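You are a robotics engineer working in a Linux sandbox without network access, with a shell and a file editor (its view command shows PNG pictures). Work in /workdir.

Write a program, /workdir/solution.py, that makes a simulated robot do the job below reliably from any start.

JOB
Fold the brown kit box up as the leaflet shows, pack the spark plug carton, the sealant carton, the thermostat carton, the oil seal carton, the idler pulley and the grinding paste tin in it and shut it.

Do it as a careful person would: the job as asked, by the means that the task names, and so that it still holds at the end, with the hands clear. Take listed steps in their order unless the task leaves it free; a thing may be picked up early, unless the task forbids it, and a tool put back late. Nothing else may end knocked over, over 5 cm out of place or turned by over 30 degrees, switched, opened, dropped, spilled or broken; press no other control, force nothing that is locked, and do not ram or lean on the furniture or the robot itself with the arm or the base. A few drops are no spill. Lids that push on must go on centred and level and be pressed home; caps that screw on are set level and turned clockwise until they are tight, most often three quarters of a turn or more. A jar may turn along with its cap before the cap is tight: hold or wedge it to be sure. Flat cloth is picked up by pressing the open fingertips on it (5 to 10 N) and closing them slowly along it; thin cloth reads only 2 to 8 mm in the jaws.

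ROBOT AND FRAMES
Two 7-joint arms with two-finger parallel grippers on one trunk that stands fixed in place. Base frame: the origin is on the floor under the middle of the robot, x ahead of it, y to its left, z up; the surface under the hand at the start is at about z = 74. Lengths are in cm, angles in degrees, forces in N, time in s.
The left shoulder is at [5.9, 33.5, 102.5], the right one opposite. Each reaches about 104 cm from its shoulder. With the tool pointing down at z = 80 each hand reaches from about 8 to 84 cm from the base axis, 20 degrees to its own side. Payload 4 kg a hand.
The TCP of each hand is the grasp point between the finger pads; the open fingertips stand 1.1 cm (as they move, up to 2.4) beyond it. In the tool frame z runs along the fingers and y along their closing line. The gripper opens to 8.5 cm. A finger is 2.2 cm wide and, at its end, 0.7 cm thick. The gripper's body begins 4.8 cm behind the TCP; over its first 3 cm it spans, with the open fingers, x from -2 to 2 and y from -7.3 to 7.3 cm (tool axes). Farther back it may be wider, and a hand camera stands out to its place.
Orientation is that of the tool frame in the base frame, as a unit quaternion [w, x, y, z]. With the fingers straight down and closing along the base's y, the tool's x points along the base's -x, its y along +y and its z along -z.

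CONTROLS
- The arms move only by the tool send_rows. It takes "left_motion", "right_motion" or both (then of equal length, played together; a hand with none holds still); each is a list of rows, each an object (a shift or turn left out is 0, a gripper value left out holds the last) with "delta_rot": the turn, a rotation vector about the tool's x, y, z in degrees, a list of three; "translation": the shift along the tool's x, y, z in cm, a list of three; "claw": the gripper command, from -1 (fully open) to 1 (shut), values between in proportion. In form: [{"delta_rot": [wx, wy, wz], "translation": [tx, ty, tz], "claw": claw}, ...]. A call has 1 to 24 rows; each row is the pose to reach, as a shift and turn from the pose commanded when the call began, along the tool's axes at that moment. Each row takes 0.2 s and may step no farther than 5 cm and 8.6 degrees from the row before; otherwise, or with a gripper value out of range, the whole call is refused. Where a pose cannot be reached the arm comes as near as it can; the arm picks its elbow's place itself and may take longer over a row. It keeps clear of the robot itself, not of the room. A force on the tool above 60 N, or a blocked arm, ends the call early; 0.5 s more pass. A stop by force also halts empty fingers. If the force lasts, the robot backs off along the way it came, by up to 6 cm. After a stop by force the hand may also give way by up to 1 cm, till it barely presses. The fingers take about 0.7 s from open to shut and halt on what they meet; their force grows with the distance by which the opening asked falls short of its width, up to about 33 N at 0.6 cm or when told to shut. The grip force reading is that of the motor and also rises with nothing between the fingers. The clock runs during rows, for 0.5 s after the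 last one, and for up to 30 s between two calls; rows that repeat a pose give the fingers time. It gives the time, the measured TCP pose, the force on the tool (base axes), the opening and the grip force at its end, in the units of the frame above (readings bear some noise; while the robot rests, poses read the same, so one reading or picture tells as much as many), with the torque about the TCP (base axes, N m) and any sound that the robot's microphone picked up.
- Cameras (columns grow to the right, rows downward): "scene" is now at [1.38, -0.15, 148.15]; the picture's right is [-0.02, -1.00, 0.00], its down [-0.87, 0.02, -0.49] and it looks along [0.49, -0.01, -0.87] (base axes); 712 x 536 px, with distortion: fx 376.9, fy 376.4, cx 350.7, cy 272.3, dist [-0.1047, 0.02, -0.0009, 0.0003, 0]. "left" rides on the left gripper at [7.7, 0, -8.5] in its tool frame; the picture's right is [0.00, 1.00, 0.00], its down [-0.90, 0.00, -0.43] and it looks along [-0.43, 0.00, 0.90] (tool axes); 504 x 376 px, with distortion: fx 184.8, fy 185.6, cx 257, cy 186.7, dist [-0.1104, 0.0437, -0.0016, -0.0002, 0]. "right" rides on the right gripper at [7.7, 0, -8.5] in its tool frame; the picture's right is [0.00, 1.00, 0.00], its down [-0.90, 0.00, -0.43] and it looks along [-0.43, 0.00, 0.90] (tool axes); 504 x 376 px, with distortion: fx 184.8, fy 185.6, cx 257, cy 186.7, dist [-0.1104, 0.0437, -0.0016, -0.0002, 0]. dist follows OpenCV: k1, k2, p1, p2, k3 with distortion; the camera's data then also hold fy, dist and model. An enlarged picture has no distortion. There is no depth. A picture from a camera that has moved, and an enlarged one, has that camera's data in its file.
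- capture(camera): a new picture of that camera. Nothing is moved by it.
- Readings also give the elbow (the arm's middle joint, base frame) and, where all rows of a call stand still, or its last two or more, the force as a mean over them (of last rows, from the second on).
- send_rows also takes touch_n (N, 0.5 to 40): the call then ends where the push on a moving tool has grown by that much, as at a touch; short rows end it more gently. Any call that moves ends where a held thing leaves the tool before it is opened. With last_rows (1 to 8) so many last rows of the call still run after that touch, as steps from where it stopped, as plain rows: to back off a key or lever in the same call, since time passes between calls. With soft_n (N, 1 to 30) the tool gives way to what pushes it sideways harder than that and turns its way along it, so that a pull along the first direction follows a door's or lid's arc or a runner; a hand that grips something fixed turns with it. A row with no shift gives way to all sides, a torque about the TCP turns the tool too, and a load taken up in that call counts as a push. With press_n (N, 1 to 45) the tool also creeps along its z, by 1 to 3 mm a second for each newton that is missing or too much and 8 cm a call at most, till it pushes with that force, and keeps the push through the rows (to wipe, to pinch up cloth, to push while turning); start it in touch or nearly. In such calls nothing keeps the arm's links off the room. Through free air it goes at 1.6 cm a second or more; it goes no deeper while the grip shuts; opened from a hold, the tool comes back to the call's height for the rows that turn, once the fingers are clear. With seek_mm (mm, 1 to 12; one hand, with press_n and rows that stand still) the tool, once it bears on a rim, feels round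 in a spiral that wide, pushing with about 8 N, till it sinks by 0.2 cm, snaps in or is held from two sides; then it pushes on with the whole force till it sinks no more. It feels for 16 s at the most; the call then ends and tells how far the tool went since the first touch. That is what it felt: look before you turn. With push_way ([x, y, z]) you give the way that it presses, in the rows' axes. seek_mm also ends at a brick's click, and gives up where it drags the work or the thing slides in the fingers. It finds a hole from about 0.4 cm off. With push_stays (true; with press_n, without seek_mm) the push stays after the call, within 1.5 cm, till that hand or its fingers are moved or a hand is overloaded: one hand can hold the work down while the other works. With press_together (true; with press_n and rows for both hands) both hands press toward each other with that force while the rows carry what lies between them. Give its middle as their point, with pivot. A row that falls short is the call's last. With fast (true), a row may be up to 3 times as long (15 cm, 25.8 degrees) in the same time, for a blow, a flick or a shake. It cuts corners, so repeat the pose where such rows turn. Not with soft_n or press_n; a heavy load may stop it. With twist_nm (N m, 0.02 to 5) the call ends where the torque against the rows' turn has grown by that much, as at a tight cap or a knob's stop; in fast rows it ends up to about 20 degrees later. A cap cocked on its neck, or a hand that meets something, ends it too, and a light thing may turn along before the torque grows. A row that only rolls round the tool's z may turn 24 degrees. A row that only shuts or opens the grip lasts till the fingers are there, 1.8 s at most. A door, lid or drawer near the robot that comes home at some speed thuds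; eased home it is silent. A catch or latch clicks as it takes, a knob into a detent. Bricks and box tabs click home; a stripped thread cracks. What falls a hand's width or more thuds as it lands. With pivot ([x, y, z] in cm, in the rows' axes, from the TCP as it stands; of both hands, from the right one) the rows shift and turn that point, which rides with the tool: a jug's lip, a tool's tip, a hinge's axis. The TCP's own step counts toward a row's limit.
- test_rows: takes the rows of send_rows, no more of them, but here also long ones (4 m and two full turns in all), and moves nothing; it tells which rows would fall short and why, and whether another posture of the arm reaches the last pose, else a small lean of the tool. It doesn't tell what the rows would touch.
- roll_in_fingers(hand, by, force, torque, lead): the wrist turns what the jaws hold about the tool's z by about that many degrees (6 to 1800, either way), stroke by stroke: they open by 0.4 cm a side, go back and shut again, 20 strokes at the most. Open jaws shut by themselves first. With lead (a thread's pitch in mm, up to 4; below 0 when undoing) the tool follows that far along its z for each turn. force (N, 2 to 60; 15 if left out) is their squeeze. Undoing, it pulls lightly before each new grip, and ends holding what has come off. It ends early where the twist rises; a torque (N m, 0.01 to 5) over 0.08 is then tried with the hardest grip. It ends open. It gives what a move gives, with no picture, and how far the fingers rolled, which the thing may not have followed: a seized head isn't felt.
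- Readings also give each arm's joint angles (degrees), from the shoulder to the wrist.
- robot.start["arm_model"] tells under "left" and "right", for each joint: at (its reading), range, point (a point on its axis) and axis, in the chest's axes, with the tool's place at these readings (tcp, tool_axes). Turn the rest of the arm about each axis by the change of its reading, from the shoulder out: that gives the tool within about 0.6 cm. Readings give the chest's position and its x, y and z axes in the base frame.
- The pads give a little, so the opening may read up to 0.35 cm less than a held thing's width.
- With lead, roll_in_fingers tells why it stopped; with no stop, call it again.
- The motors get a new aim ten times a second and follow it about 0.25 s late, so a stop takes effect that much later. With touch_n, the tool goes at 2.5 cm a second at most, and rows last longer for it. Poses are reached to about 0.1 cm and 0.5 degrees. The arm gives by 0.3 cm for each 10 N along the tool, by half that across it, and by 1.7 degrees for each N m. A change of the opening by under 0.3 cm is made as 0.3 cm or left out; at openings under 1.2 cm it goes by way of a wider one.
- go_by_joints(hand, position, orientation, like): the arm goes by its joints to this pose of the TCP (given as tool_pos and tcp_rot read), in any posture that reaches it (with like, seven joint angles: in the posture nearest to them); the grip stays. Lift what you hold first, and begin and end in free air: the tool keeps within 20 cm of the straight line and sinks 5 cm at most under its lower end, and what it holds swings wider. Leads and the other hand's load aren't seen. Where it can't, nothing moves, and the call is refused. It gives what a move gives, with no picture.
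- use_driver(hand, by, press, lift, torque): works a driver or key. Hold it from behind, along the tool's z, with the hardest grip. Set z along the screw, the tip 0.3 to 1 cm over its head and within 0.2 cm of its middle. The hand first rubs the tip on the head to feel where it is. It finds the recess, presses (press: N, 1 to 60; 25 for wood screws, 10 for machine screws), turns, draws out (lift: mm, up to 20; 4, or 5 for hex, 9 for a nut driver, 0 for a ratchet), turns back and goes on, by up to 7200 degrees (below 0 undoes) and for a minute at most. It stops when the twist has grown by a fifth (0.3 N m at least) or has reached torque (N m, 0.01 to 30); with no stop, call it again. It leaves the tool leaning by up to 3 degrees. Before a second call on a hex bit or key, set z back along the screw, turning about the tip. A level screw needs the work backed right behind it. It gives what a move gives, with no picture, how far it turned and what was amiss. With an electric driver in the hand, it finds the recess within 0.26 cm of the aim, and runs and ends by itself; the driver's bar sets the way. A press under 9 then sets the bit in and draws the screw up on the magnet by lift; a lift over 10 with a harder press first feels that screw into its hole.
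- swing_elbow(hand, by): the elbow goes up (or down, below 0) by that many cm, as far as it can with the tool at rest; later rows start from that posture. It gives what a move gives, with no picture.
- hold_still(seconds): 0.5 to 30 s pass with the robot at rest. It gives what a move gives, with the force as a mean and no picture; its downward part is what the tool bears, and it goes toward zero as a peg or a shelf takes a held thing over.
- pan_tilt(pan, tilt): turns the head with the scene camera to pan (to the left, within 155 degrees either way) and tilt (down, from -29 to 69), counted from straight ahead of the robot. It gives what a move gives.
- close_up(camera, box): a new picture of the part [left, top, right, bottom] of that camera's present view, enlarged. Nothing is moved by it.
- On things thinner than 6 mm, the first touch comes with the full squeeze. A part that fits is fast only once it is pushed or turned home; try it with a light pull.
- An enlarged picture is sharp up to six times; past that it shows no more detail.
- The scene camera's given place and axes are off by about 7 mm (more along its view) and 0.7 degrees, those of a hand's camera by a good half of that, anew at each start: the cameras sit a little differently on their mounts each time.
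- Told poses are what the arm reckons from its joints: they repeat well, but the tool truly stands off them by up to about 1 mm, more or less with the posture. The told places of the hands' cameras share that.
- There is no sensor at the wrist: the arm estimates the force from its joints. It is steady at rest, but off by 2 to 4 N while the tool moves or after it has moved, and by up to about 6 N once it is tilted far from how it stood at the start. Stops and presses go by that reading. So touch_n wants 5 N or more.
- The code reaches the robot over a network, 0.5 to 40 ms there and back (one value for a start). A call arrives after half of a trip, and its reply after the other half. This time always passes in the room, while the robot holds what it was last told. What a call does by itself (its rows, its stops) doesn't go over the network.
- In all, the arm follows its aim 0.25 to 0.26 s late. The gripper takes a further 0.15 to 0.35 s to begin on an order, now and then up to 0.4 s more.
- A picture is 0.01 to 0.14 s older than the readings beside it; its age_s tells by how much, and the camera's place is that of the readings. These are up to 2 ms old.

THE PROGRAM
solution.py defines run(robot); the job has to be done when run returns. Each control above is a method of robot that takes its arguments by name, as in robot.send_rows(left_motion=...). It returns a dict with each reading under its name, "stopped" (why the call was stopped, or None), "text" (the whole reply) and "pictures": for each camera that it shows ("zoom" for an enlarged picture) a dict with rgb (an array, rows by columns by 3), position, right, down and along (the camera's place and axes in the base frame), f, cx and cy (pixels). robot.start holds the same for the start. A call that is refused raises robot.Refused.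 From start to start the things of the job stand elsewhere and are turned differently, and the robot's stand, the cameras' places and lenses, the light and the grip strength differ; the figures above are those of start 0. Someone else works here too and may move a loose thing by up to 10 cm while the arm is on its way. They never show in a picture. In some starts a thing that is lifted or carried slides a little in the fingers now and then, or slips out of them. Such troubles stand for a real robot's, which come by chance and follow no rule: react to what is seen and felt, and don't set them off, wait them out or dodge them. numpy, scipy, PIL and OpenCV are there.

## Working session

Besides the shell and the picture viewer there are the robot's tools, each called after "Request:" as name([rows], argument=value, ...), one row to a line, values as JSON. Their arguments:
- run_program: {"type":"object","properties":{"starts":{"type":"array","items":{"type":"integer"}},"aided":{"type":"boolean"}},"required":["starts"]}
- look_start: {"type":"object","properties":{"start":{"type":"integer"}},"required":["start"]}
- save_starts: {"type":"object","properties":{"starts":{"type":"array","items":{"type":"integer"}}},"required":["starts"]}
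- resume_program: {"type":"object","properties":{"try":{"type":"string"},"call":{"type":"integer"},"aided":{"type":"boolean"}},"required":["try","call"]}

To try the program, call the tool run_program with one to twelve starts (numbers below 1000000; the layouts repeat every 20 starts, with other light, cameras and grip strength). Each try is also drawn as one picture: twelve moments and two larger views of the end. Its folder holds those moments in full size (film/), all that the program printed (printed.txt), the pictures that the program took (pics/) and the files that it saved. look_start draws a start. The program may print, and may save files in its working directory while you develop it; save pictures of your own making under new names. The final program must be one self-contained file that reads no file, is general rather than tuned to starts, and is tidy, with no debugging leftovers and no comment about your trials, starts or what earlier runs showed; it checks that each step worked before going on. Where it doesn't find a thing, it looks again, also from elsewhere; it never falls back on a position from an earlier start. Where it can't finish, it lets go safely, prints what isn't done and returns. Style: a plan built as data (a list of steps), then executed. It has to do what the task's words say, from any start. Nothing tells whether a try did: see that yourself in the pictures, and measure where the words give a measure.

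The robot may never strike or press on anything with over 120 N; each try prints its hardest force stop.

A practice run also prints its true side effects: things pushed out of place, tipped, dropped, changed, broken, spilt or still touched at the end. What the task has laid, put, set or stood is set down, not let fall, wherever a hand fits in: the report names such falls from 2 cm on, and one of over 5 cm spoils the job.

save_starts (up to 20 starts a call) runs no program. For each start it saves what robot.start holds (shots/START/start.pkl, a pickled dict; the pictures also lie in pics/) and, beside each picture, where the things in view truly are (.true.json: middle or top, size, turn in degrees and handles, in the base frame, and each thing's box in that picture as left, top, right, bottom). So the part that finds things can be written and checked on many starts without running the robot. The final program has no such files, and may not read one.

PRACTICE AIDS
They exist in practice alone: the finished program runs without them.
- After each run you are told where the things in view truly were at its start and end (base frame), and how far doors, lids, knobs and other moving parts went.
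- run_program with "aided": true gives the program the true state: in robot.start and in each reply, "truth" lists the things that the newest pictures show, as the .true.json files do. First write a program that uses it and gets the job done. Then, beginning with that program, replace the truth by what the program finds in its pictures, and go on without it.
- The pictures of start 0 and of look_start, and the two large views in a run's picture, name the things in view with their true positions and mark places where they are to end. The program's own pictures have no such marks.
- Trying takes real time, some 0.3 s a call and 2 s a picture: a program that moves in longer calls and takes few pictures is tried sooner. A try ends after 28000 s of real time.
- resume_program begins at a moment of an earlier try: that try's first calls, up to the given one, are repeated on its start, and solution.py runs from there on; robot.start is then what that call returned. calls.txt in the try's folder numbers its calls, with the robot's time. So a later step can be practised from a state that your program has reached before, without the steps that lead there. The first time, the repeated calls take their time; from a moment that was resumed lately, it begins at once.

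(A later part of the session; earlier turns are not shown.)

```bash
cd /workdir; cat src/a_base.py; cat src/b_eyes.py | head -200
```

```text
"""Fold the flat kit box into a tray, pack the six parts in it and shut the lid.

Lengths are in cm and angles in degrees. The box frame has its origin on the table under the
middle of the box's floor, with y toward the lid and x along the front wall, away from the robot.
"""
import re
from collections import Counter, namedtuple
from contextlib import suppress
from functools import cached_property, lru_cache, partial
from itertools import product, repeat

import cv2
import numpy as np
from scipy.optimize import least_squares
from scipy.spatial import cKDTree
from scipy.spatial.transform import Rotation

X, Y, Z = np.eye(3)
TABLE = 74.0
HANDS = ('left', 'right')
OTHER = {'left': 'right', 'right': 'left'}
SIDE = {'left': 1, 'right': -1}


class Trouble(Exception):
    """A step did not go as it should."""


# ---------------------------------------------------------------- geometry

def vec(*parts):
    return np.array(parts, float)


def unit(v):
    return v / np.maximum(np.linalg.norm(v, axis=-1, keepdims=True), 1e-12)


def cos(angle):
    return np.cos(np.radians(angle))


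def sin(angle):
    return np.sin(np.radians(angle))


def turn(axis, angle):
    return Rotation.from_rotvec(unit(axis) * np.radians(angle)).as_matrix()


def heading(v):
    return np.degrees(np.arctan2(v[1], v[0]))


def wrapped(angle, period=360):
    return (angle + period / 2) % period - period / 2


def upright(camera_side, toward=None, lean=0):
    """Tool axes with the fingers down, the hand camera on one side and the wrist leant over."""
    axes = np.stack([camera_side, np.cross(-Z, camera_side), -Z], 1)
    return axes if toward is None else turn(np.cross(Z, toward), lean) @ axes


class Place(namedtuple('Place', 'x y yaw')):
    """A frame that lies on the table."""

    def axes(self):
        return turn(Z, self.yaw)

    def world(self, points):
        return np.asarray(points, float) @ self.axes().T + vec(self.x, self.y, TABLE)

    def local(self, points):
        return (np.asarray(points, float) - vec(self.x, self.y, TABLE)) @ self.axes()

    def away(self, other):
        return np.hypot(self.x - other.x, self.y - other.y)


def along_outline(corners, step):
    """Points along a closed polygon and the outward normal at each."""
    corners = np.asarray(corners, float)
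    ends = np.roll(corners, -1, 0)
    sense = np.sign(np.sum(corners[:, 0] * ends[:, 1] - corners[:, 1] * ends[:, 0]))
    points, normals = [], []
    for a, b in zip(corners, ends):
        n = max(1, int(np.linalg.norm(b - a) / step))
        points += [a + (b - a) * (i + 0.5) / n for i in range(n)]
        normals += [sense * unit(vec(b[1] - a[1], a[0] - b[0]))] * n
    return np.array(points), np.array(normals)


# ---------------------------------------------------------------- the box and the parts

CARD = 0.3
Panel = namedtuple('Panel', 'parent hinge out outline')
Part = namedtuple('Part', 'length width height colour band marks likeness')


def mirrored(half):
    return half + [(-x, y) for x, y in half[::-1]]


def flat_blank():
    """The panels as they lie flat: each with a point of its hinge and the way out from it."""
    panels = {
        'floor': Panel(None, (0, 0), (0, 0), mirrored([(10.65, -8.15), (10.65, 8.15)])),
        'front wall': Panel('floor', (0, -8.15), (0, -1), mirrored([(10.8, -8.15), (10.8, -13.46)])),
        'wall top': Panel('front wall', (0, -13.46), (0, -1), mirrored([(10.5, -13.46), (10.5, -14.13)])),
        'inner wall': Panel('wall top', (0, -14.13), (0, -1), mirrored(
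            [(10.45, -14.13), (10.15, -19.33), (7.8, -19.33), (7.7, -19.6), (4.1, -19.6), (4.0, -19.33)])),
        'back wall': Panel('floor', (0, 8.15), (0, 1), mirrored([(10.75, 8.15), (10.75, 13.48)])),
        'lid': Panel('back wall', (0, 13.48), (0, 1), mirrored([(10.25, 13.48), (10.25, 28.76)])),
        'flap': Panel('lid', (0, 28.7), (0, 1), mirrored([(9.85, 28.7), (8.6, 33.33)]))}
    ear = [(15.84, 7.83), (15.84, 11.8), (14.82, 13.86), (10.95, 13.86), (10.95, 7.83)]
    wing = [(10.2, 14.05), (11.1, 14.3), (12.05, 14.88), (12.93, 15.85), (13.75, 17.13), (14.75, 19),
            (14.75, 26.45), (10.2, 28.2)]
    for name, s in (('near', -1), ('far', 1)):
        wall = [(s * 10.65, -7.83), (s * 16.03, -7.83), (s * 16.03, 7.83), (s * 10.65, 7.83)]
        panels[name + ' wall'] = Panel('floor', (s * 10.65, 0), (s, 0), wall)
        panels[name + ' wing'] = Panel('lid', (s * 10.2, 23), (s, 0), [(s * x, y) for x, y in wing])
        for end, t in (('front', -1), ('back', 1)):
            panels[f'{name} {end} ear'] = Panel(
                name + ' wall', (s * 13, t * 7.83), (0, t), [(s * x, t * y) for x, y in ear])
    return panels


PANELS = flat_blank()
WHITE, DARK, STEEL, BROWN = (1.65, 1.65, 1.65), (0.48, 0.48, 0.48), (1.25, 1.25, 1.32), (1.09, 0.92, 0.74)
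# Colours are multiples of the table's grey. A carton has a band along one side and a line of
# print; a round part has rings, each given by its radius. A match needs the likeness to count.
PARTS = {
    'spark plug carton': Part(8.8, 4.6, 2.4, (1.65, 1.4, 0.42), DARK, {0.5: (1.25, 1.08, 0.42)}, 0.52),
    'sealant carton': Part(11.8, 2.8, 2.2, (1.35, 0.5, 0.48), WHITE, {0.5: (1.55, 0.95, 0.95)}, 0.56),
    'thermostat carton': Part(5.4, 5.4, 2.8, (0.42, 0.72, 1.3), WHITE, {0.3: (0.8, 1.0, 1.45)}, 0.56),
    'oil seal carton': Part(4.8, 4.8, 1.8, (0.48, 0.88, 0.65), WHITE, {0.35: (0.95, 1.2, 1.08)}, 0.62),
    'idler pulley': Part(5.2, 5.2, 2.4, STEEL, None, {2.05: (0.85, 0.36, 0.36), 1.45: STEEL, 0.55: DARK}, 0.42),
    'grinding paste tin': Part(4.6, 4.6, 2.5, WHITE, None, {1.6: (1.35, 1.22, 1.22)}, 0.55)}


def folded(name, points, angles, z=CARD / 2):
    """Where points of a flat panel are, in the box frame, with the hinges at these angles."""
    points = np.c_[np.asarray(points, float), np.broadcast_to(z, len(points))]
    while PANELS[name].parent:
        panel = PANELS[name]
        if angles.get(name):
            hinge = vec(*panel.hinge, CARD / 2)
            points = (points - hinge) @ turn(np.cross(vec(*panel.out, 0), Z), angles[name]).T + hinge
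        name = panel.parent
    return points


def footprint(name, step=0.8):
    """Points round the rim of a part, in its own frame."""
    part = PARTS[name]
    if part.band is None:
        around = np.arange(0, 360, 20)
        return np.c_[cos(around), sin(around), 0 * around] * part.width / 2
    a, b = part.length / 2, part.width / 2
    corners = [(a, b), (-a, b), (-a, -b), (a, -b)]
    rim = np.r_[along_outline(corners, step)[0], corners]
    return np.c_[rim, np.zeros(len(rim))]


# ---------------------------------------------------------------- pictures

GLARE = np.log(255 + 6)


class View:
    """A picture with its camera. The mount's error is a turn and a shift in the camera's axes."""

    def __init__(self, picture, camera, mount, table=None):
        self.picture, self.camera, self.mount = picture, camera, mount
        self.tones = np.log(np.asarray(picture['rgb'], np.float32) + 6)
        self.axes = np.array([picture['right'], picture['down'], picture['along']], float).T
        self.size = vec(*self.tones.shape[1::-1])
        self.hidden = np.zeros(self.tones.shape[:2], np.uint8)
        self.table = table_tone(self) if table is None else table

    @cached_property
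    def card(self):
        """About 1 where the picture shows brown card, about 0 elsewhere."""
        tones = cv2.GaussianBlur(self.tones, (0, 0), 0.7)
        clipped = np.sum(tones[..., :2] > GLARE - 0.04, -1)
        tones -= self.table
        lack_of_blue = 1.8 * clipped * (tones[..., 1] - tones[..., 2])
        warm = np.where(clipped, np.maximum(warmth(tones), lack_of_blue), warmth(tones))
        brown = (warmth(tones) < 0.95) & (np.abs(greenness(tones) - 0.02) < 0.14)
        return (np.clip(warm / 0.35, -0.2, 1.4) * brown).astype(np.float32)

    def paint(self, mask, points):
        """Fill in, on a mask, the convex body that these points span."""
        points = points[(points - self.eye()) @ self.axes[:, 2] > 1]
        if len(points) > 2:
            pixels = np.clip(self.pixels(points), -3000, 3000).round().astype(np.int32)
            cv2.fillConvexPoly(mask, cv2.convexHull(pixels), 1)

    def eye(self):
        return np.asarray(self.picture['position']) + self.axes @ self.mount[3:]

    def pixels(self, points, mount=None):
        c, mount = self.picture, self.mount if mount is None else mount
        p = (points - np.asarray(c['position'])) @ self.axes - mount[3:]
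        p = p @ Rotation.from_rotvec(np.radians(mount[:3])).as_matrix()
        depth = np.maximum(p[..., 2], 1e-3)
        x, y = np.clip(p[..., 0] / depth, -3, 3), np.clip(p[..., 1] / depth, -3, 3)
        if c.get('dist') is not None:
            k1, k2, p1, p2, k3 = c['dist']
            r = x * x + y * y
            gain = 1 + r * (k1 + r * (k2 + r * k3))
            x, y = (x * gain + 2 * p1 * x * y + p2 * (r + 2 * x * x),
                    y * gain + p1 * (r + 2 * y * y) + 2 * p2 * x * y)
        return np.stack([c['f'] * x + c['cx'], c.get('fy', c['f']) * y + c['cy']], -1) - 0.5

    def scale(self, points):
        """Pixels to a cm at these points."""
        return self.picture['f'] / np.linalg.norm(points - self.eye(), axis=-1)

    def shows(self, pixels):
        return np.all((pixels > 2) & (pixels < self.size - 3), -1)

    def read(self, pixels, image=None):
        image, pixels = self.tones if image is None else image, pixels.astype(np.float32)
        return cv2.remap(image, pixels[..., 0], pixels[..., 1], cv2.INTER_LINEAR, borderMode=cv2.BORDER_REPLICATE)

    def plan(self, place, height, half_x, half_y, step):
        """A level plane seen from above, in tones against the table's: rows run along x, columns along y."""
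        points = place.world(level_grid(height, half_x, half_y, step))
        return self.read(self.pixels(points)) - self.table, points


def level_grid(height, half_x, half_y, step):
    xs, ys = (np.arange(-round(h / step), round(h / step) + 1) * step for h in (half_x, half_y))
    return np.stack(np.broadcast_arrays(xs[:, None], ys[None], height), -1)


def warmth(tones):
    return tones[..., 0] - tones[..., 2]


def greenness(tones):
    return tones[..., 1] - (tones[..., 0] + tones[..., 2]) / 2


def neutral(tones):
    """Grey, white or card: lit, and neither green nor purple."""
    return (np.abs(greenness(tones)) < 0.09) & (tones[..., 1] > -0.8)


def table_tone(view):
    """The bare table's tones in a picture that shows much of it."""
    tones = view.read(view.pixels(Place(55, -5, 0).world(level_grid(0, 28, 45, 0.5))))
    lit = (tones[..., 1] > np.percentile(tones[..., 1], 70) - 0.7) & (tones.max(-1) < GLARE - 0.02)
    tones = tones[lit & (np.abs(greenness(tones)) < 0.2)]
    cool = np.abs(warmth(tones) - np.percentile(warmth(tones), 25)) < 0.07
    return np.median(tones[cool], 0)


Rim = namedtuple('Rim', 'points normals names')


def silhouette(view, place, angles, step=0.6):
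    """Points of the box's outline in this view (box frame), with outward normals (pixels)."""
    mask = view.hidden.copy()
    points, normals, names = [], [], []
    for name, panel in PANELS.items():
        flat, out = along_outline(panel.outline, step)
        faces = np.array([folded(name, flat, angles, z) for z in (0, CARD)])
        seen = view.pixels(place.world(faces))
        corners = np.array([folded(name, panel.outline, angles, z) for z in (0, CARD)])
        view.paint(mask, place.world(np.concatenate([*faces, *corners])))
        beside = [view.pixels(place.world(folded(name, flat + 0.1 * way, angles, 0))) - seen[0]
                  for way in (out[:, ::-1] * [1, -1], out)]
        normal = unit(beside[0][:, ::-1] * [1, -1])
        normal *= np.sign(np.sum(normal * beside[1], 1) + 1e-9)[:, None]
        outer = np.argmax(np.sum(seen * normal, -1), 0)
        points.append(faces[outer, np.arange(len(flat))])
        normals.append(normal)
        names += [name] * len(flat)
    points, normals, names = np.concatenate(points), np.concatenate(normals), np.array(names)
    world = place.world(points)
    pixels, scale = view.pixels(world), view.scale(world)[:, None]
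    probes = np.array([pixels + normals * np.maximum(d * scale, 2) for d in (0.2, 0.45, 0.8)])
    keep = ~view.read(probes, mask).any(0) & view.shows(probes).all(0) & (view.read(pixels[None], view.hidden)[0] == 0)
    return Rim(points[keep], normals[keep], names[keep])


def find_rim(view, place, rim, reach):
    """Where card ends within reach of each outline point: the points found, and their pixels."""
    world = place.world(rim.points)
    pixels, limit = view.pixels(world), reach * view.scale(world)[:, None] + 1
    offsets = np.arange(-2 * int(limit.max()) - 10, 2 * int(limit.max()) + 11) / 2
    lines = pixels[:, None] + rim.normals[:, None] * offsets[:, None]
    across = rim.normals[:, None, ::-1] * [1, -1]
    profile = np.mean([view.read(lines + across * d, view.card) for d in range(-2, 3)], 0)
    windows = np.lib.stride_tricks.sliding_window_view(profile, 21, 1)
    fall = windows[..., :10].mean(-1) - windows[..., 11:].mean(-1)
    off = np.abs(offsets[10:-10]) / limit
    best = np.argmax(np.where(off <= 1, fall - 0.2 * off, -1), 1)
    window = windows[np.arange(len(best)), best]
    inner, outer = window[:, :4].mean(1), window[:, -4:].mean(1)
    good = (inner > 0.7) & (outer < 0.3)
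    share = (window[:, 4:-4].mean(1) - outer) / np.maximum(inner - outer, 0.1)
    found = pixels + rim.normals * (offsets[best + 10] + 6.5 * (share - 0.5) + 0.35)[:, None]
    return Rim(*(part[good] for part in rim)), found[good]


def rim_errors(view, place, rim, found, mount=None):
    world = place.world(rim.points)
    return np.sum((view.pixels(world, mount) - found) * rim.normals, 1) / view.scale(world)


def search_box(view, guess, angles, span, turn_span):
    """The place round a guess where the box's outline best parts card from no card."""
    rim = silhouette(view, guess, angles, 1.2)
    world = guess.world(rim.points)
    soft = cv2.GaussianBlur(view.card, (0, 0), 0.5 * float(view.scale(world).mean()))
    out = rim.normals * view.scale(world)[:, None]
    moves = level_grid(0, span, span, 1.0).reshape(-1, 1, 3)
    best = (-np.inf, guess)
    for change in np.arange(-turn_span, turn_span + 0.1, 3.0):
        pixels = view.pixels(guess._replace(yaw=guess.yaw + change).world(rim.points) + moves)
        scores = np.mean(view.read(pixels - out, soft) - view.read(pixels + out, soft), 1)
        dx, dy, _ = moves[np.argmax(scores), 0]
        best = max(best, (scores.max(), Place(guess.x + dx, guess.y + dy, guess.yaw + change)))
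    return best[1]


def fit_box(view, place, angles, loose=(), reaches=(1.6, 0.7, 0.35)):
    """Fit the box's outline to a view. Gives the place and the share of the outline that agrees."""
    for reach in reaches:
        rim = silhouette(view, place, angles)
        firm = ~np.isin(rim.names, list(loose))
        if firm.sum() < 15:
            return place, 0.0
        seen, found = find_rim(view, place, Rim(*(part[firm] for part in rim)), reach)
        if len(found) < 15:
            return place, 0.0
        start = vec(*place)
        fit = least_squares(
            lambda p: np.r_[rim_errors(view, Place(*p), seen, found), (p - start) * [0.05, 0.05, 0.02]],
            start, loss='cauchy', f_scale=reach / 4)
        place = Place(*fit.x)
    return place, np.sum(np.abs(fit.fun[:-3]) < 0.2) / firm.sum()


def hinge_angle(views, place, before, after, name):
    """The angle at which the edges of a panel, and of those that hang on it, best match the views'.

    The other hinges are as after the fold once this one is half way there, else as before it. Seen
    edge on, a panel tells little, so angles near the expected one have a small head start.
    """
    def outline(panel, angle):
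        angles = {**(after if angle > after[name] / 2 else before), name: angle}
        return place.world(folded(panel, along_outline(PANELS[panel].outline, 0.4)[0], angles))

    moving = [name]
    for other, panel in PANELS.items():
        moving += [other] * (panel.parent in moving)
    trials = np.arange(-70, 181, 1.5)
    edges = np.array([np.concatenate([outline(panel, angle) for panel in moving]) for angle in trials])
    scores = 0.06 * np.exp(-((trials - after[name]) / 20) ** 2)
```

```bash
cd /workdir; cat src/b_eyes.py | tail -n +200; cat src/c_arms.py
```

```text
    scores = 0.06 * np.exp(-((trials - after[name]) / 20) ** 2)
    for view in views:
        fixed = view.hidden.copy()
        for other in set(PANELS) - set(moving):
            cv2.polylines(fixed, [view.pixels(outline(other, 0)).round().astype(np.int32)], True, 1, 5)
        layers = cv2.GaussianBlur(np.dstack([view.tones.mean(-1), 0.4 * view.card]), (0, 0), 0.8)
        slope = np.sqrt(sum(np.sum(g * g, -1) for g in np.gradient(layers, axis=(0, 1))))
        evidence = cv2.GaussianBlur(np.clip(cv2.dilate(slope, np.ones((3, 3))) / 0.06, 0, 1), (0, 0), 1.2)
        evidence[fixed > 0] = 0.5
        pixels = view.pixels(edges)
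        scores += np.where(view.shows(pixels), view.read(pixels, evidence), 0.5).mean(1) / len(views)
    return float(trials[np.argmax(scores)])


def calibrate(views, place):
    """Place of the flat blank and mount errors of the cameras that best explain all the views.

    Also gives the share of the outline that agrees in the worst view.
    """
    cameras = sorted({view.camera for view in views})
    spread = np.concatenate([[0.7] * 6 if camera == 'scene' else [0.4] * 6 for camera in cameras])
    places = [fit_box(view, place, {}, reaches=(2.5, 1.2, 0.6))[0] for view in views]
    state = np.r_[place, np.zeros(len(spread))]
    for reach in (0.7, 0.35, 0.25):
        rims = [find_rim(v, p, silhouette(v, p, {}), reach) for v, p in zip(views, places)]

        def errors(p):
            mounts = dict(zip(cameras, p[3:].reshape(-1, 6)))
            return np.concatenate([rim_errors(v, Place(*p[:3]), *rim, mounts[v.camera])
                                   for v, rim in zip(views, rims)] + [0.15 * p[3:] / spread])

        state = least_squares(errors, state, loss='soft_l1', f_scale=reach / 3).x
        places = [Place(*state[:3])] * len(views)
        mounts = dict(zip(cameras, state[3:].reshape(-1, 6)))
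        for view in views:
            view.mount = mounts[view.camera]
    agreement = [np.sum(np.abs(rim_errors(v, places[0], *rim)) < 0.15) / len(silhouette(v, places[0], {}).points)
                 for v, rim in zip(views, rims)]
    return places[0], mounts, min(agreement)


def contrasts(tones, step, by_hue):
    """How hue and brightness differ from those round about. Hue finds a part, brightness shapes it."""
    grey = tones.mean(-1, keepdims=True)
    hue = tones - grey
    if not by_hue:
        hue /= np.maximum(np.linalg.norm(hue, axis=-1, keepdims=True) / 0.5, 1)
    tones = (hue + (0.3 if by_hue else 0.6) * grey).astype(np.float32)
    return tones - cv2.GaussianBlur(tones, (0, 0), 1.8 / step)


def part_looks(part, yaw, skew, step, ground):
    """How a part should look with its foot askew of its top: its tones, their zone, its lines."""
    def outside(x, y):
        if part.band is None:
            return np.hypot(x, y) - part.width / 2
        return np.maximum(np.abs(x) - part.length / 2, np.abs(y) - part.width / 2)

    count = round((np.hypot(part.length, part.width) / 2 + 3) / step)
    u, v = np.mgrid[-count:count + 1, -count:count + 1] * step
    x, y = u * cos(yaw) + v * sin(yaw), v * cos(yaw) - u * sin(yaw)
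    dx, dy, _ = skew @ turn(Z, yaw)
    top, body = outside(x, y), np.min([outside(x - k * dx, y - k * dy) for k in (0, 0.33, 0.67, 1)], 0)
    if part.band is None:
        zones = [(np.hypot(x, y) - radius, colour) for radius, colour in part.marks.items()]
        lines = [top] + [zone for zone, _ in zones] * (len(zones) > 1)
    else:
        zones = [(np.maximum(np.abs(x) - 0.43 * part.length, np.abs(y - 0.13 * part.width) - half), colour)
                 for half, colour in part.marks.items()]
        zones.append((np.maximum(top, y + 0.22 * part.width), part.band))
        lines = [top] + [zones[-1][0]] * (len(zones) > 1)
    look = np.full((*x.shape, 3), np.log(ground) - 0.15)
    for distance, colour in [(body, np.multiply(0.55, part.colour)), (top, part.colour)] + zones:
        look += np.clip(0.5 - distance / max(step, 0.2), 0, 1)[..., None] * (np.log(colour) - look)
    return look, (body < 0.6).astype(np.float32), np.exp(-(np.min(np.abs(lines), 0) / 0.1) ** 2).astype(np.float32)


def find_part(view, part, near, span, floor, allowed):
    """The best match for a part's top within span of a place: how alike it is, and its place."""
    def matches(centre, yaws, half, step, measure, count=1):
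        size = half + np.hypot(part.length, part.width) / 2 + 3.5
        tones, points = view.plan(centre._replace(yaw=0), floor + part.height, size, size, step)
        inside = (np.hypot(points[..., 0] - centre.x, points[..., 1] - centre.y) <= half) & allowed(points)
        inside &= view.shows(view.pixels(points))
        if half > 5:
            inside &= cv2.blur(neutral(tones).astype(np.float32), (round(13 / step),) * 2) > 0.45
        score, yaws = measure(tones, step), yaws if part.band else [0]
        sight_line = view.eye() - centre.world(Z * (floor + part.height))
        skew = sight_line * part.height / (sight_line[2] + part.height)
        scores = np.array([score(*part_looks(part, yaw, skew, step, BROWN if floor else 1)) for yaw in yaws])
        best, turns = (np.pad(a, (len(inside) - len(a)) // 2) for a in (scores.max(0), scores.argmax(0)))
        for _ in range(count):
            spot = np.unravel_index(np.argmax(best * inside), best.shape)
            yield (float(best[spot]), Place(*points[spot][:2], yaws[turns[spot]])) if inside[spot] else (0.0, centre)
            inside &= np.linalg.norm(points - points[spot], axis=-1) > 4

    def likeness(tones, step, by_hue=True):
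        seen = contrasts(tones, step, by_hue)
        energy = np.sum(seen * seen, -1)

        def score(look, zone, _):
            look = contrasts(np.minimum(look, GLARE - view.table), step, by_hue) * zone[..., None]
            due = np.sum(look * look)
            found = np.maximum(cv2.matchTemplate(energy, zone, cv2.TM_CCORR), 0.2 * due)
            return cv2.matchTemplate(seen, look, cv2.TM_CCORR) / np.sqrt(found * due)
        return score

    def edges(tones, _):
        def slopes(image, least):
            slope = np.array(np.gradient(cv2.GaussianBlur(image, (0, 0), 1.2), axis=(0, 1)), np.float32)
            size = np.sqrt(np.sum(slope * slope, (0, -1), keepdims=True))
            return slope / (size + least)

        seen = slopes(tones, 0.02)
        return lambda look, _, lines: sum(cv2.matchTemplate(a, b * lines[..., None], cv2.TM_CCORR)
                                          for a, b in zip(seen, slopes(look, 1e-3))) / lines.sum()

    def roughly(place):
        _, place = next(matches(place, np.arange(0, 360, 12), 3, 0.25, likeness))
        yaws = place.yaw + np.add.outer(range(0, 360, 90), (-8, -4, 0, 4, 8)).ravel()
        return next(matches(place, yaws, 2.2, 0.15, partial(likeness, by_hue=False)))[1]

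    def exactly(place):
        alike, place = next(matches(place, place.yaw + np.arange(-4, 5, 2), 0.4, 0.12, likeness))
        outlined, place = next(matches(place, place.yaw + np.arange(-4, 4.1, 1), 0.5, 0.06, edges))
        return (alike + outlined) / 2, place

    if span > 5:
        return max(exactly(roughly(guess)) for _, guess in matches(near, np.arange(0, 360, 15), span, 0.4, likeness, 4))
    return max(exactly(near), exactly(roughly(near))) if span else exactly(near)


def find_patches(view, part, near, span, on_card):
    """Patches of a part's colours round a place, however it lies: the place and the size of each."""
    def tinted(colour):
        seen, own = (np.stack([warmth(t), 2 * greenness(t)], -1) for t in (tones, np.log(colour)))
        return np.linalg.norm(seen - own, axis=-1) < 0.55 * np.linalg.norm(own)

    step = 0.2
    tones, points = view.plan(near._replace(yaw=0), 3, span, span, step)
    mask = tinted(part.colour)
    if part.band is None:
        grey = np.abs(warmth(tones)) < 0.2
        mask = grey & ((tones[..., 1] > np.median(tones[grey, 1]) + 0.25) | on_card(points))
        mask |= tinted(next(iter(part.marks.values())))
    pixels = view.pixels(points)
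    mask = (mask & view.shows(pixels) & (view.read(pixels, view.hidden) == 0)).astype(np.uint8)
    for operation, size in ((cv2.MORPH_CLOSE, 7), (cv2.MORPH_OPEN, 5 if part.band else 9)):
        mask = cv2.morphologyEx(mask, operation, cv2.getStructuringElement(cv2.MORPH_ELLIPSE, (size, size)))
    for contour in cv2.findContours(mask, cv2.RETR_EXTERNAL, cv2.CHAIN_APPROX_NONE)[0]:
        rim = points[contour[:, 0, 1], contour[:, 0, 0], :2].astype(np.float32)
        centre, size, yaw = cv2.minAreaRect(rim)
        if 0.6 * part.length < max(size) < 1.7 * part.length and 0.7 * part.height < min(size) < 1.6 * part.width + 1:
            yield Place(*centre, yaw + 90 * (size[0] < size[1])), sorted(size)


def strongest_line(view, centre, half_x, half_y, slants, length, measure):
    """The line of this length, about square to x, along which the measure is greatest."""
    best = (-np.inf, centre)
    for slant in slants:
        tones, points = view.plan(centre._replace(yaw=slant), 0, half_x, half_y, 0.2)
        votes = cv2.blur(measure(tones).astype(np.float32), (round(length / 0.2), 1), borderType=cv2.BORDER_CONSTANT)
        at = np.unravel_index(np.argmax(votes), votes.shape)
        best = max(best, (float(votes[at]), Place(*points[at][:2], slant)))
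    return best


def find_table_edge(view, box):
    """The table's near edge: a frame on it with x pointing onto the table."""
    def measure(tones):
        inner, outer, floor = (np.roll(tones, n, 0) for n in (-1, 1, 14))
        top = (np.abs(warmth(inner)) < 0.12) & (inner[..., 1] > -0.4)
        return np.clip(inner[..., 1] - outer[..., 1], 0, 0.7) * top * (floor[..., 1] < -0.4)
    return strongest_line(view, Place(box.x - 20, box.y, 0), 22, 60, np.arange(-6, 6.1, 0.5), 120, measure)


def find_leaflet(view, box):
    """The foot of the leaflet: a frame at its middle with x pointing behind it."""
    def measure(tones):
        light = cv2.blur(tones[..., 2], (1, 3))
        before, behind = np.roll(tones, 3, 0), np.roll(light, -3, 0)
        bare = np.abs(warmth(before)) < 0.15
        rise = np.clip(behind - np.roll(light, 2, 0), 0, 0.35)
        return rise * bare * (behind > 0.03) * (np.roll(light, 12, 0) < behind - 0.1)
    return strongest_line(view, Place(box.x + 28, box.y, 0), 16, 50, np.arange(-30, 30.1, 1.5), 42, measure)


# ---------------------------------------------------------------- the arms

SHOULDERS = {hand: vec(5.9, 33.5 * SIDE[hand], 102.5) for hand in HANDS}
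SHUT, WIDE = 0.0, 8.5
WRIST = 31.0


def tip_reach(width):
    """How far the fingertips stand beyond the TCP at this opening."""
    return np.sqrt(5.7 ** 2 - (3.7 - (WIDE - width) / 2) ** 2) - 3.235


class Pose(namedtuple('Pose', 'tcp axes width')):
    """A hand's TCP, its tool axes and its opening."""

    def tip(self):
        return self.tcp + self.axes[:, 2] * tip_reach(self.width)

    def wrist(self):
        return self.tcp - self.axes[:, 2] * WRIST

    def shifted(self, by):
        return self._replace(tcp=self.tcp + by)

    def opened(self, width):
        return self._replace(width=width)

    def turned(self, axis, angle):
        return tip_at(self.tip(), turn(axis, angle) @ self.axes, self.width)

    def placed(self, frame):
        return Pose(frame.world(self.tcp), frame.axes() @ self.axes, self.width)

    def body(self):
        return self.tcp + hand_points(round(self.width * 2) / 2) @ self.axes.T


def tip_at(tip, axes, width=SHUT):
    return Pose(np.asarray(tip, float) - axes[:, 2] * tip_reach(width), axes, width)


class Block(namedtuple('Block', 'origin axes low high')):
    """Something that the hands keep clear of."""

    def gap(self, points):
        local = (points - self.origin) @ self.axes
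        beyond = np.maximum(np.subtract(self.low, local), local - self.high)
        return np.min(np.linalg.norm(np.maximum(beyond, 0), axis=-1) + np.minimum(beyond.max(-1), 0))


@lru_cache(maxsize=None)
def hand_pieces(width):
    """Points that fill a gripper, its camera and its wrist, piece by piece, in the tool frame."""
    def piece(*spans):
        steps = [np.linspace(a, b, max(2, int(abs(b - a) / 1.2) + 1)) for a, b in spans]
        return np.stack(np.meshgrid(*steps), -1).reshape(-1, 3)

    def column(radius, start, end):
        return np.array([(radius * cos(a), radius * sin(a), z)
                         for a in range(0, 360, 20) for z in np.arange(start, end, -1.2)])

    tip, share = tip_reach(width), width / WIDE
    pieces = [piece((-5.8, 0), (-2.2, 2.2), (-11.6, -7.8)), piece((2, 9.5), (-1.8, 1.8), (-10.3, -6.7)),
              piece((0, 7.5), (-4.7, 4.7), (-17.1, -13.6)), column(3.75, -8.6, -13.6), column(4.6, -13.6, -35.6),
              piece((-1.95, 1.95), (-6.1 - 1.2 * share, 6.1 + 1.2 * share), (-8.1, -6.1)),
              piece((-1.95, 1.95), (-4.5 - 2.5 * share, 4.5 + 2.5 * share), (-5.1, -4.4))]
    for s in (-1, 1):
        pieces += [piece((-1.1, 1.1), (s * width / 2, s * (width / 2 + 1.25)), (tip - 3.8, tip)),
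                   piece((-1.35, 1.35), (s * width / 2, s * (2.9 + 3.3 * share)), (-3.6, -2.4))]
    return pieces


@lru_cache(maxsize=None)
def hand_points(width):
    return np.concatenate(hand_pieces(width))


def in_reach(hand, pose, margin=0.5):
    return 26 + margin < np.linalg.norm(pose.wrist() - SHOULDERS[hand]) < 71.5 - margin


def swing(hand, bearing):
    """How far this bearing of a hand's camera is from the middle of the wrist's range."""
    return abs(wrapped(bearing - 110 * SIDE[hand]))


def attitude(hand, axes):
    """A hand's lean as a level rotation vector, and its camera's bearing from the arm's own side."""
    axis = np.cross(-Z, axes[:, 2])
    lean = axis * np.arccos(np.clip(-axes[2, 2], -1, 1)) / max(np.linalg.norm(axis), 1e-9)
    bearing = heading(Rotation.from_rotvec(-lean).apply(axes[:, 0]))
    return np.r_[np.degrees(lean[:2]), wrapped(bearing - 90 * SIDE[hand])]


def between(hand, start, end, count):
    """Even steps from one pose to another; the camera swings by way of the arm's own side."""
    first, last = attitude(hand, start.axes), attitude(hand, end.axes)
    poses = []
    for share in np.arange(1, count + 1) / count:
        lean_x, lean_y, bearing = first + (last - first) * share
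        axes = turn(Z, bearing) @ upright(Y * SIDE[hand])
        axes = Rotation.from_rotvec(np.radians([lean_x, lean_y, 0])).as_matrix() @ axes
        poses.append(Pose(start.tcp + (end.tcp - start.tcp) * share, axes, end.width))
    return poses


class Arms:
    """The robot's controls, with paths given as lists of poses."""

    def __init__(self, robot):
        self.robot, self.now = robot, robot.start
        self.aims = {hand: self.measured(hand) for hand in HANDS}
        self.leaflet = None
        self.clicks = 0

    def call(self, control, **arguments):
        try:
            reply = getattr(self.robot, control)(**arguments)
        except self.robot.Refused as refusal:
            raise Trouble(f'{control} was refused: {refusal}') from refusal
        if 'left_tool_pos' in reply:
            self.now = reply
        self.clicks += sum(line.count('click') for line in re.findall(r'heard:.*', reply['text']))
        return reply

    def measured(self, hand):
        w, x, y, z = self.now[hand + '_tcp_rot']
        width = float(np.clip(self.now[hand + '_width'], SHUT, WIDE))
        return Pose(vec(*self.now[hand + '_tool_pos']), Rotation.from_quat([x, y, z, w]).as_matrix(), width)

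    def force(self, hand):
        return vec(*self.now[hand + '_ft_force'])

    def settle(self, *hands):
        """Count further moves of these hands from where they truly stand."""
        for hand in hands:
            self.aims[hand] = self.measured(hand).opened(self.aims[hand].width)

    def eased(self, hand, pose):
        """The pose, leant about its fingertips no more than the reach and the leaflet ask for."""
        for lean in sorted(range(-40, 41), key=abs):
            trial = pose.turned(Y, lean) if lean else pose
            if in_reach(hand, trial, 0) and (self.leaflet is None or self.leaflet.gap(trial.body()) > 0.6):
                return trial
        raise Trouble(f'the {hand} hand cannot get to {pose.tip().round(1)}')

    def spread(self, paths, step, angle):
        """Rows for paths that are played together; a shorter path waits at its end."""
        rows, last = {hand: [] for hand in paths}, dict(self.aims)
        for i in range(max(map(len, paths.values()))):
            keys = {hand: path[min(i, len(path) - 1)] for hand, path in paths.items()}
            count = 1
            for hand, key in keys.items():
                change = attitude(hand, key.axes) - attitude(hand, last[hand].axes)
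                count = max(count, np.linalg.norm(key.tcp - last[hand].tcp) / step,
                            (np.hypot(*change[:2]) + abs(change[2])) / angle)
            for hand, key in keys.items():
                rows[hand] += between(hand, last[hand], key, int(np.ceil(count - 1e-6)))
            last.update(keys)
        return rows

    def keep_apart(self, rows):
        def gap(left, right):
            if np.linalg.norm(left.tcp - right.tcp) > 45:
                return np.inf
            return cKDTree(left.body()).query(right.body(), distance_upper_bound=3)[0].min()

        least = min(0.9, gap(*(self.aims[hand] for hand in HANDS)) - 0.1)
        for poses in zip(*(rows.get(hand) or repeat(self.aims[hand]) for hand in HANDS)):
            if gap(*poses) < least:
                raise Trouble('the hands would meet')

    def move(self, paths, step=4.5, carrying=False, **options):
        rows = {hand: [self.eased(hand, pose) for pose in poses]
                for hand, poses in self.spread(paths, step, 8.0).items()}
        rows = self.spread(rows, 4.95, 8.55)
        self.keep_apart(rows)
        total = len(next(iter(rows.values())))
        for batch in np.array_split(np.arange(total), -(-total // 24)):
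            before = dict(self.aims)
            stop = self.send({hand: [poses[i] for i in batch] for hand, poses in rows.items()}, options)
            if stop and (carrying or 'held thing' not in stop):
                raise Trouble(stop)
            if stop:
                done = batch[0] + min(int(re.search(r'row (\d+)', stop).group(1)), len(batch)) - 1
                rest = {hand: rows[hand][done:] if hand in rows else [before[hand]] for hand in HANDS}
                return self.move(rest, 4.95, **options)

    def lower(self, hand, pose, slack, **options):
        """Come down gently to a pose; a touch may end the way no more than slack before it."""
        try:
            self.move({hand: [pose]}, step=1.0, touch_n=12, **options)
        except Trouble as trouble:
            if 'held thing' in str(trouble) or np.linalg.norm(self.measured(hand).tcp - pose.tcp) > slack:
                raise

    def send(self, rows, options):
        """One call of rows. Gives why it was stopped, if it was."""
        motions = {}
        for hand, poses in rows.items():
            tcp, axes, _ = self.aims[hand]
            motions[hand + '_motion'] = [
                {'translation': ((pose.tcp - tcp) @ axes).tolist(),
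                 'delta_rot': np.degrees(Rotation.from_matrix(axes.T @ pose.axes).as_rotvec()).tolist(),
                 'claw': float(np.clip(1 - 2 * pose.width / WIDE, -1, 1))} for pose in poses]
        reply = self.call('send_rows', **motions, **options)
        self.aims.update({hand: poses[-1] for hand, poses in rows.items()})
        stop = reply['stopped'] or ('a pose was out of reach' if re.search('short|reach', reply['text']) else None)
        if stop:
            self.settle(*HANDS)
        return stop
```

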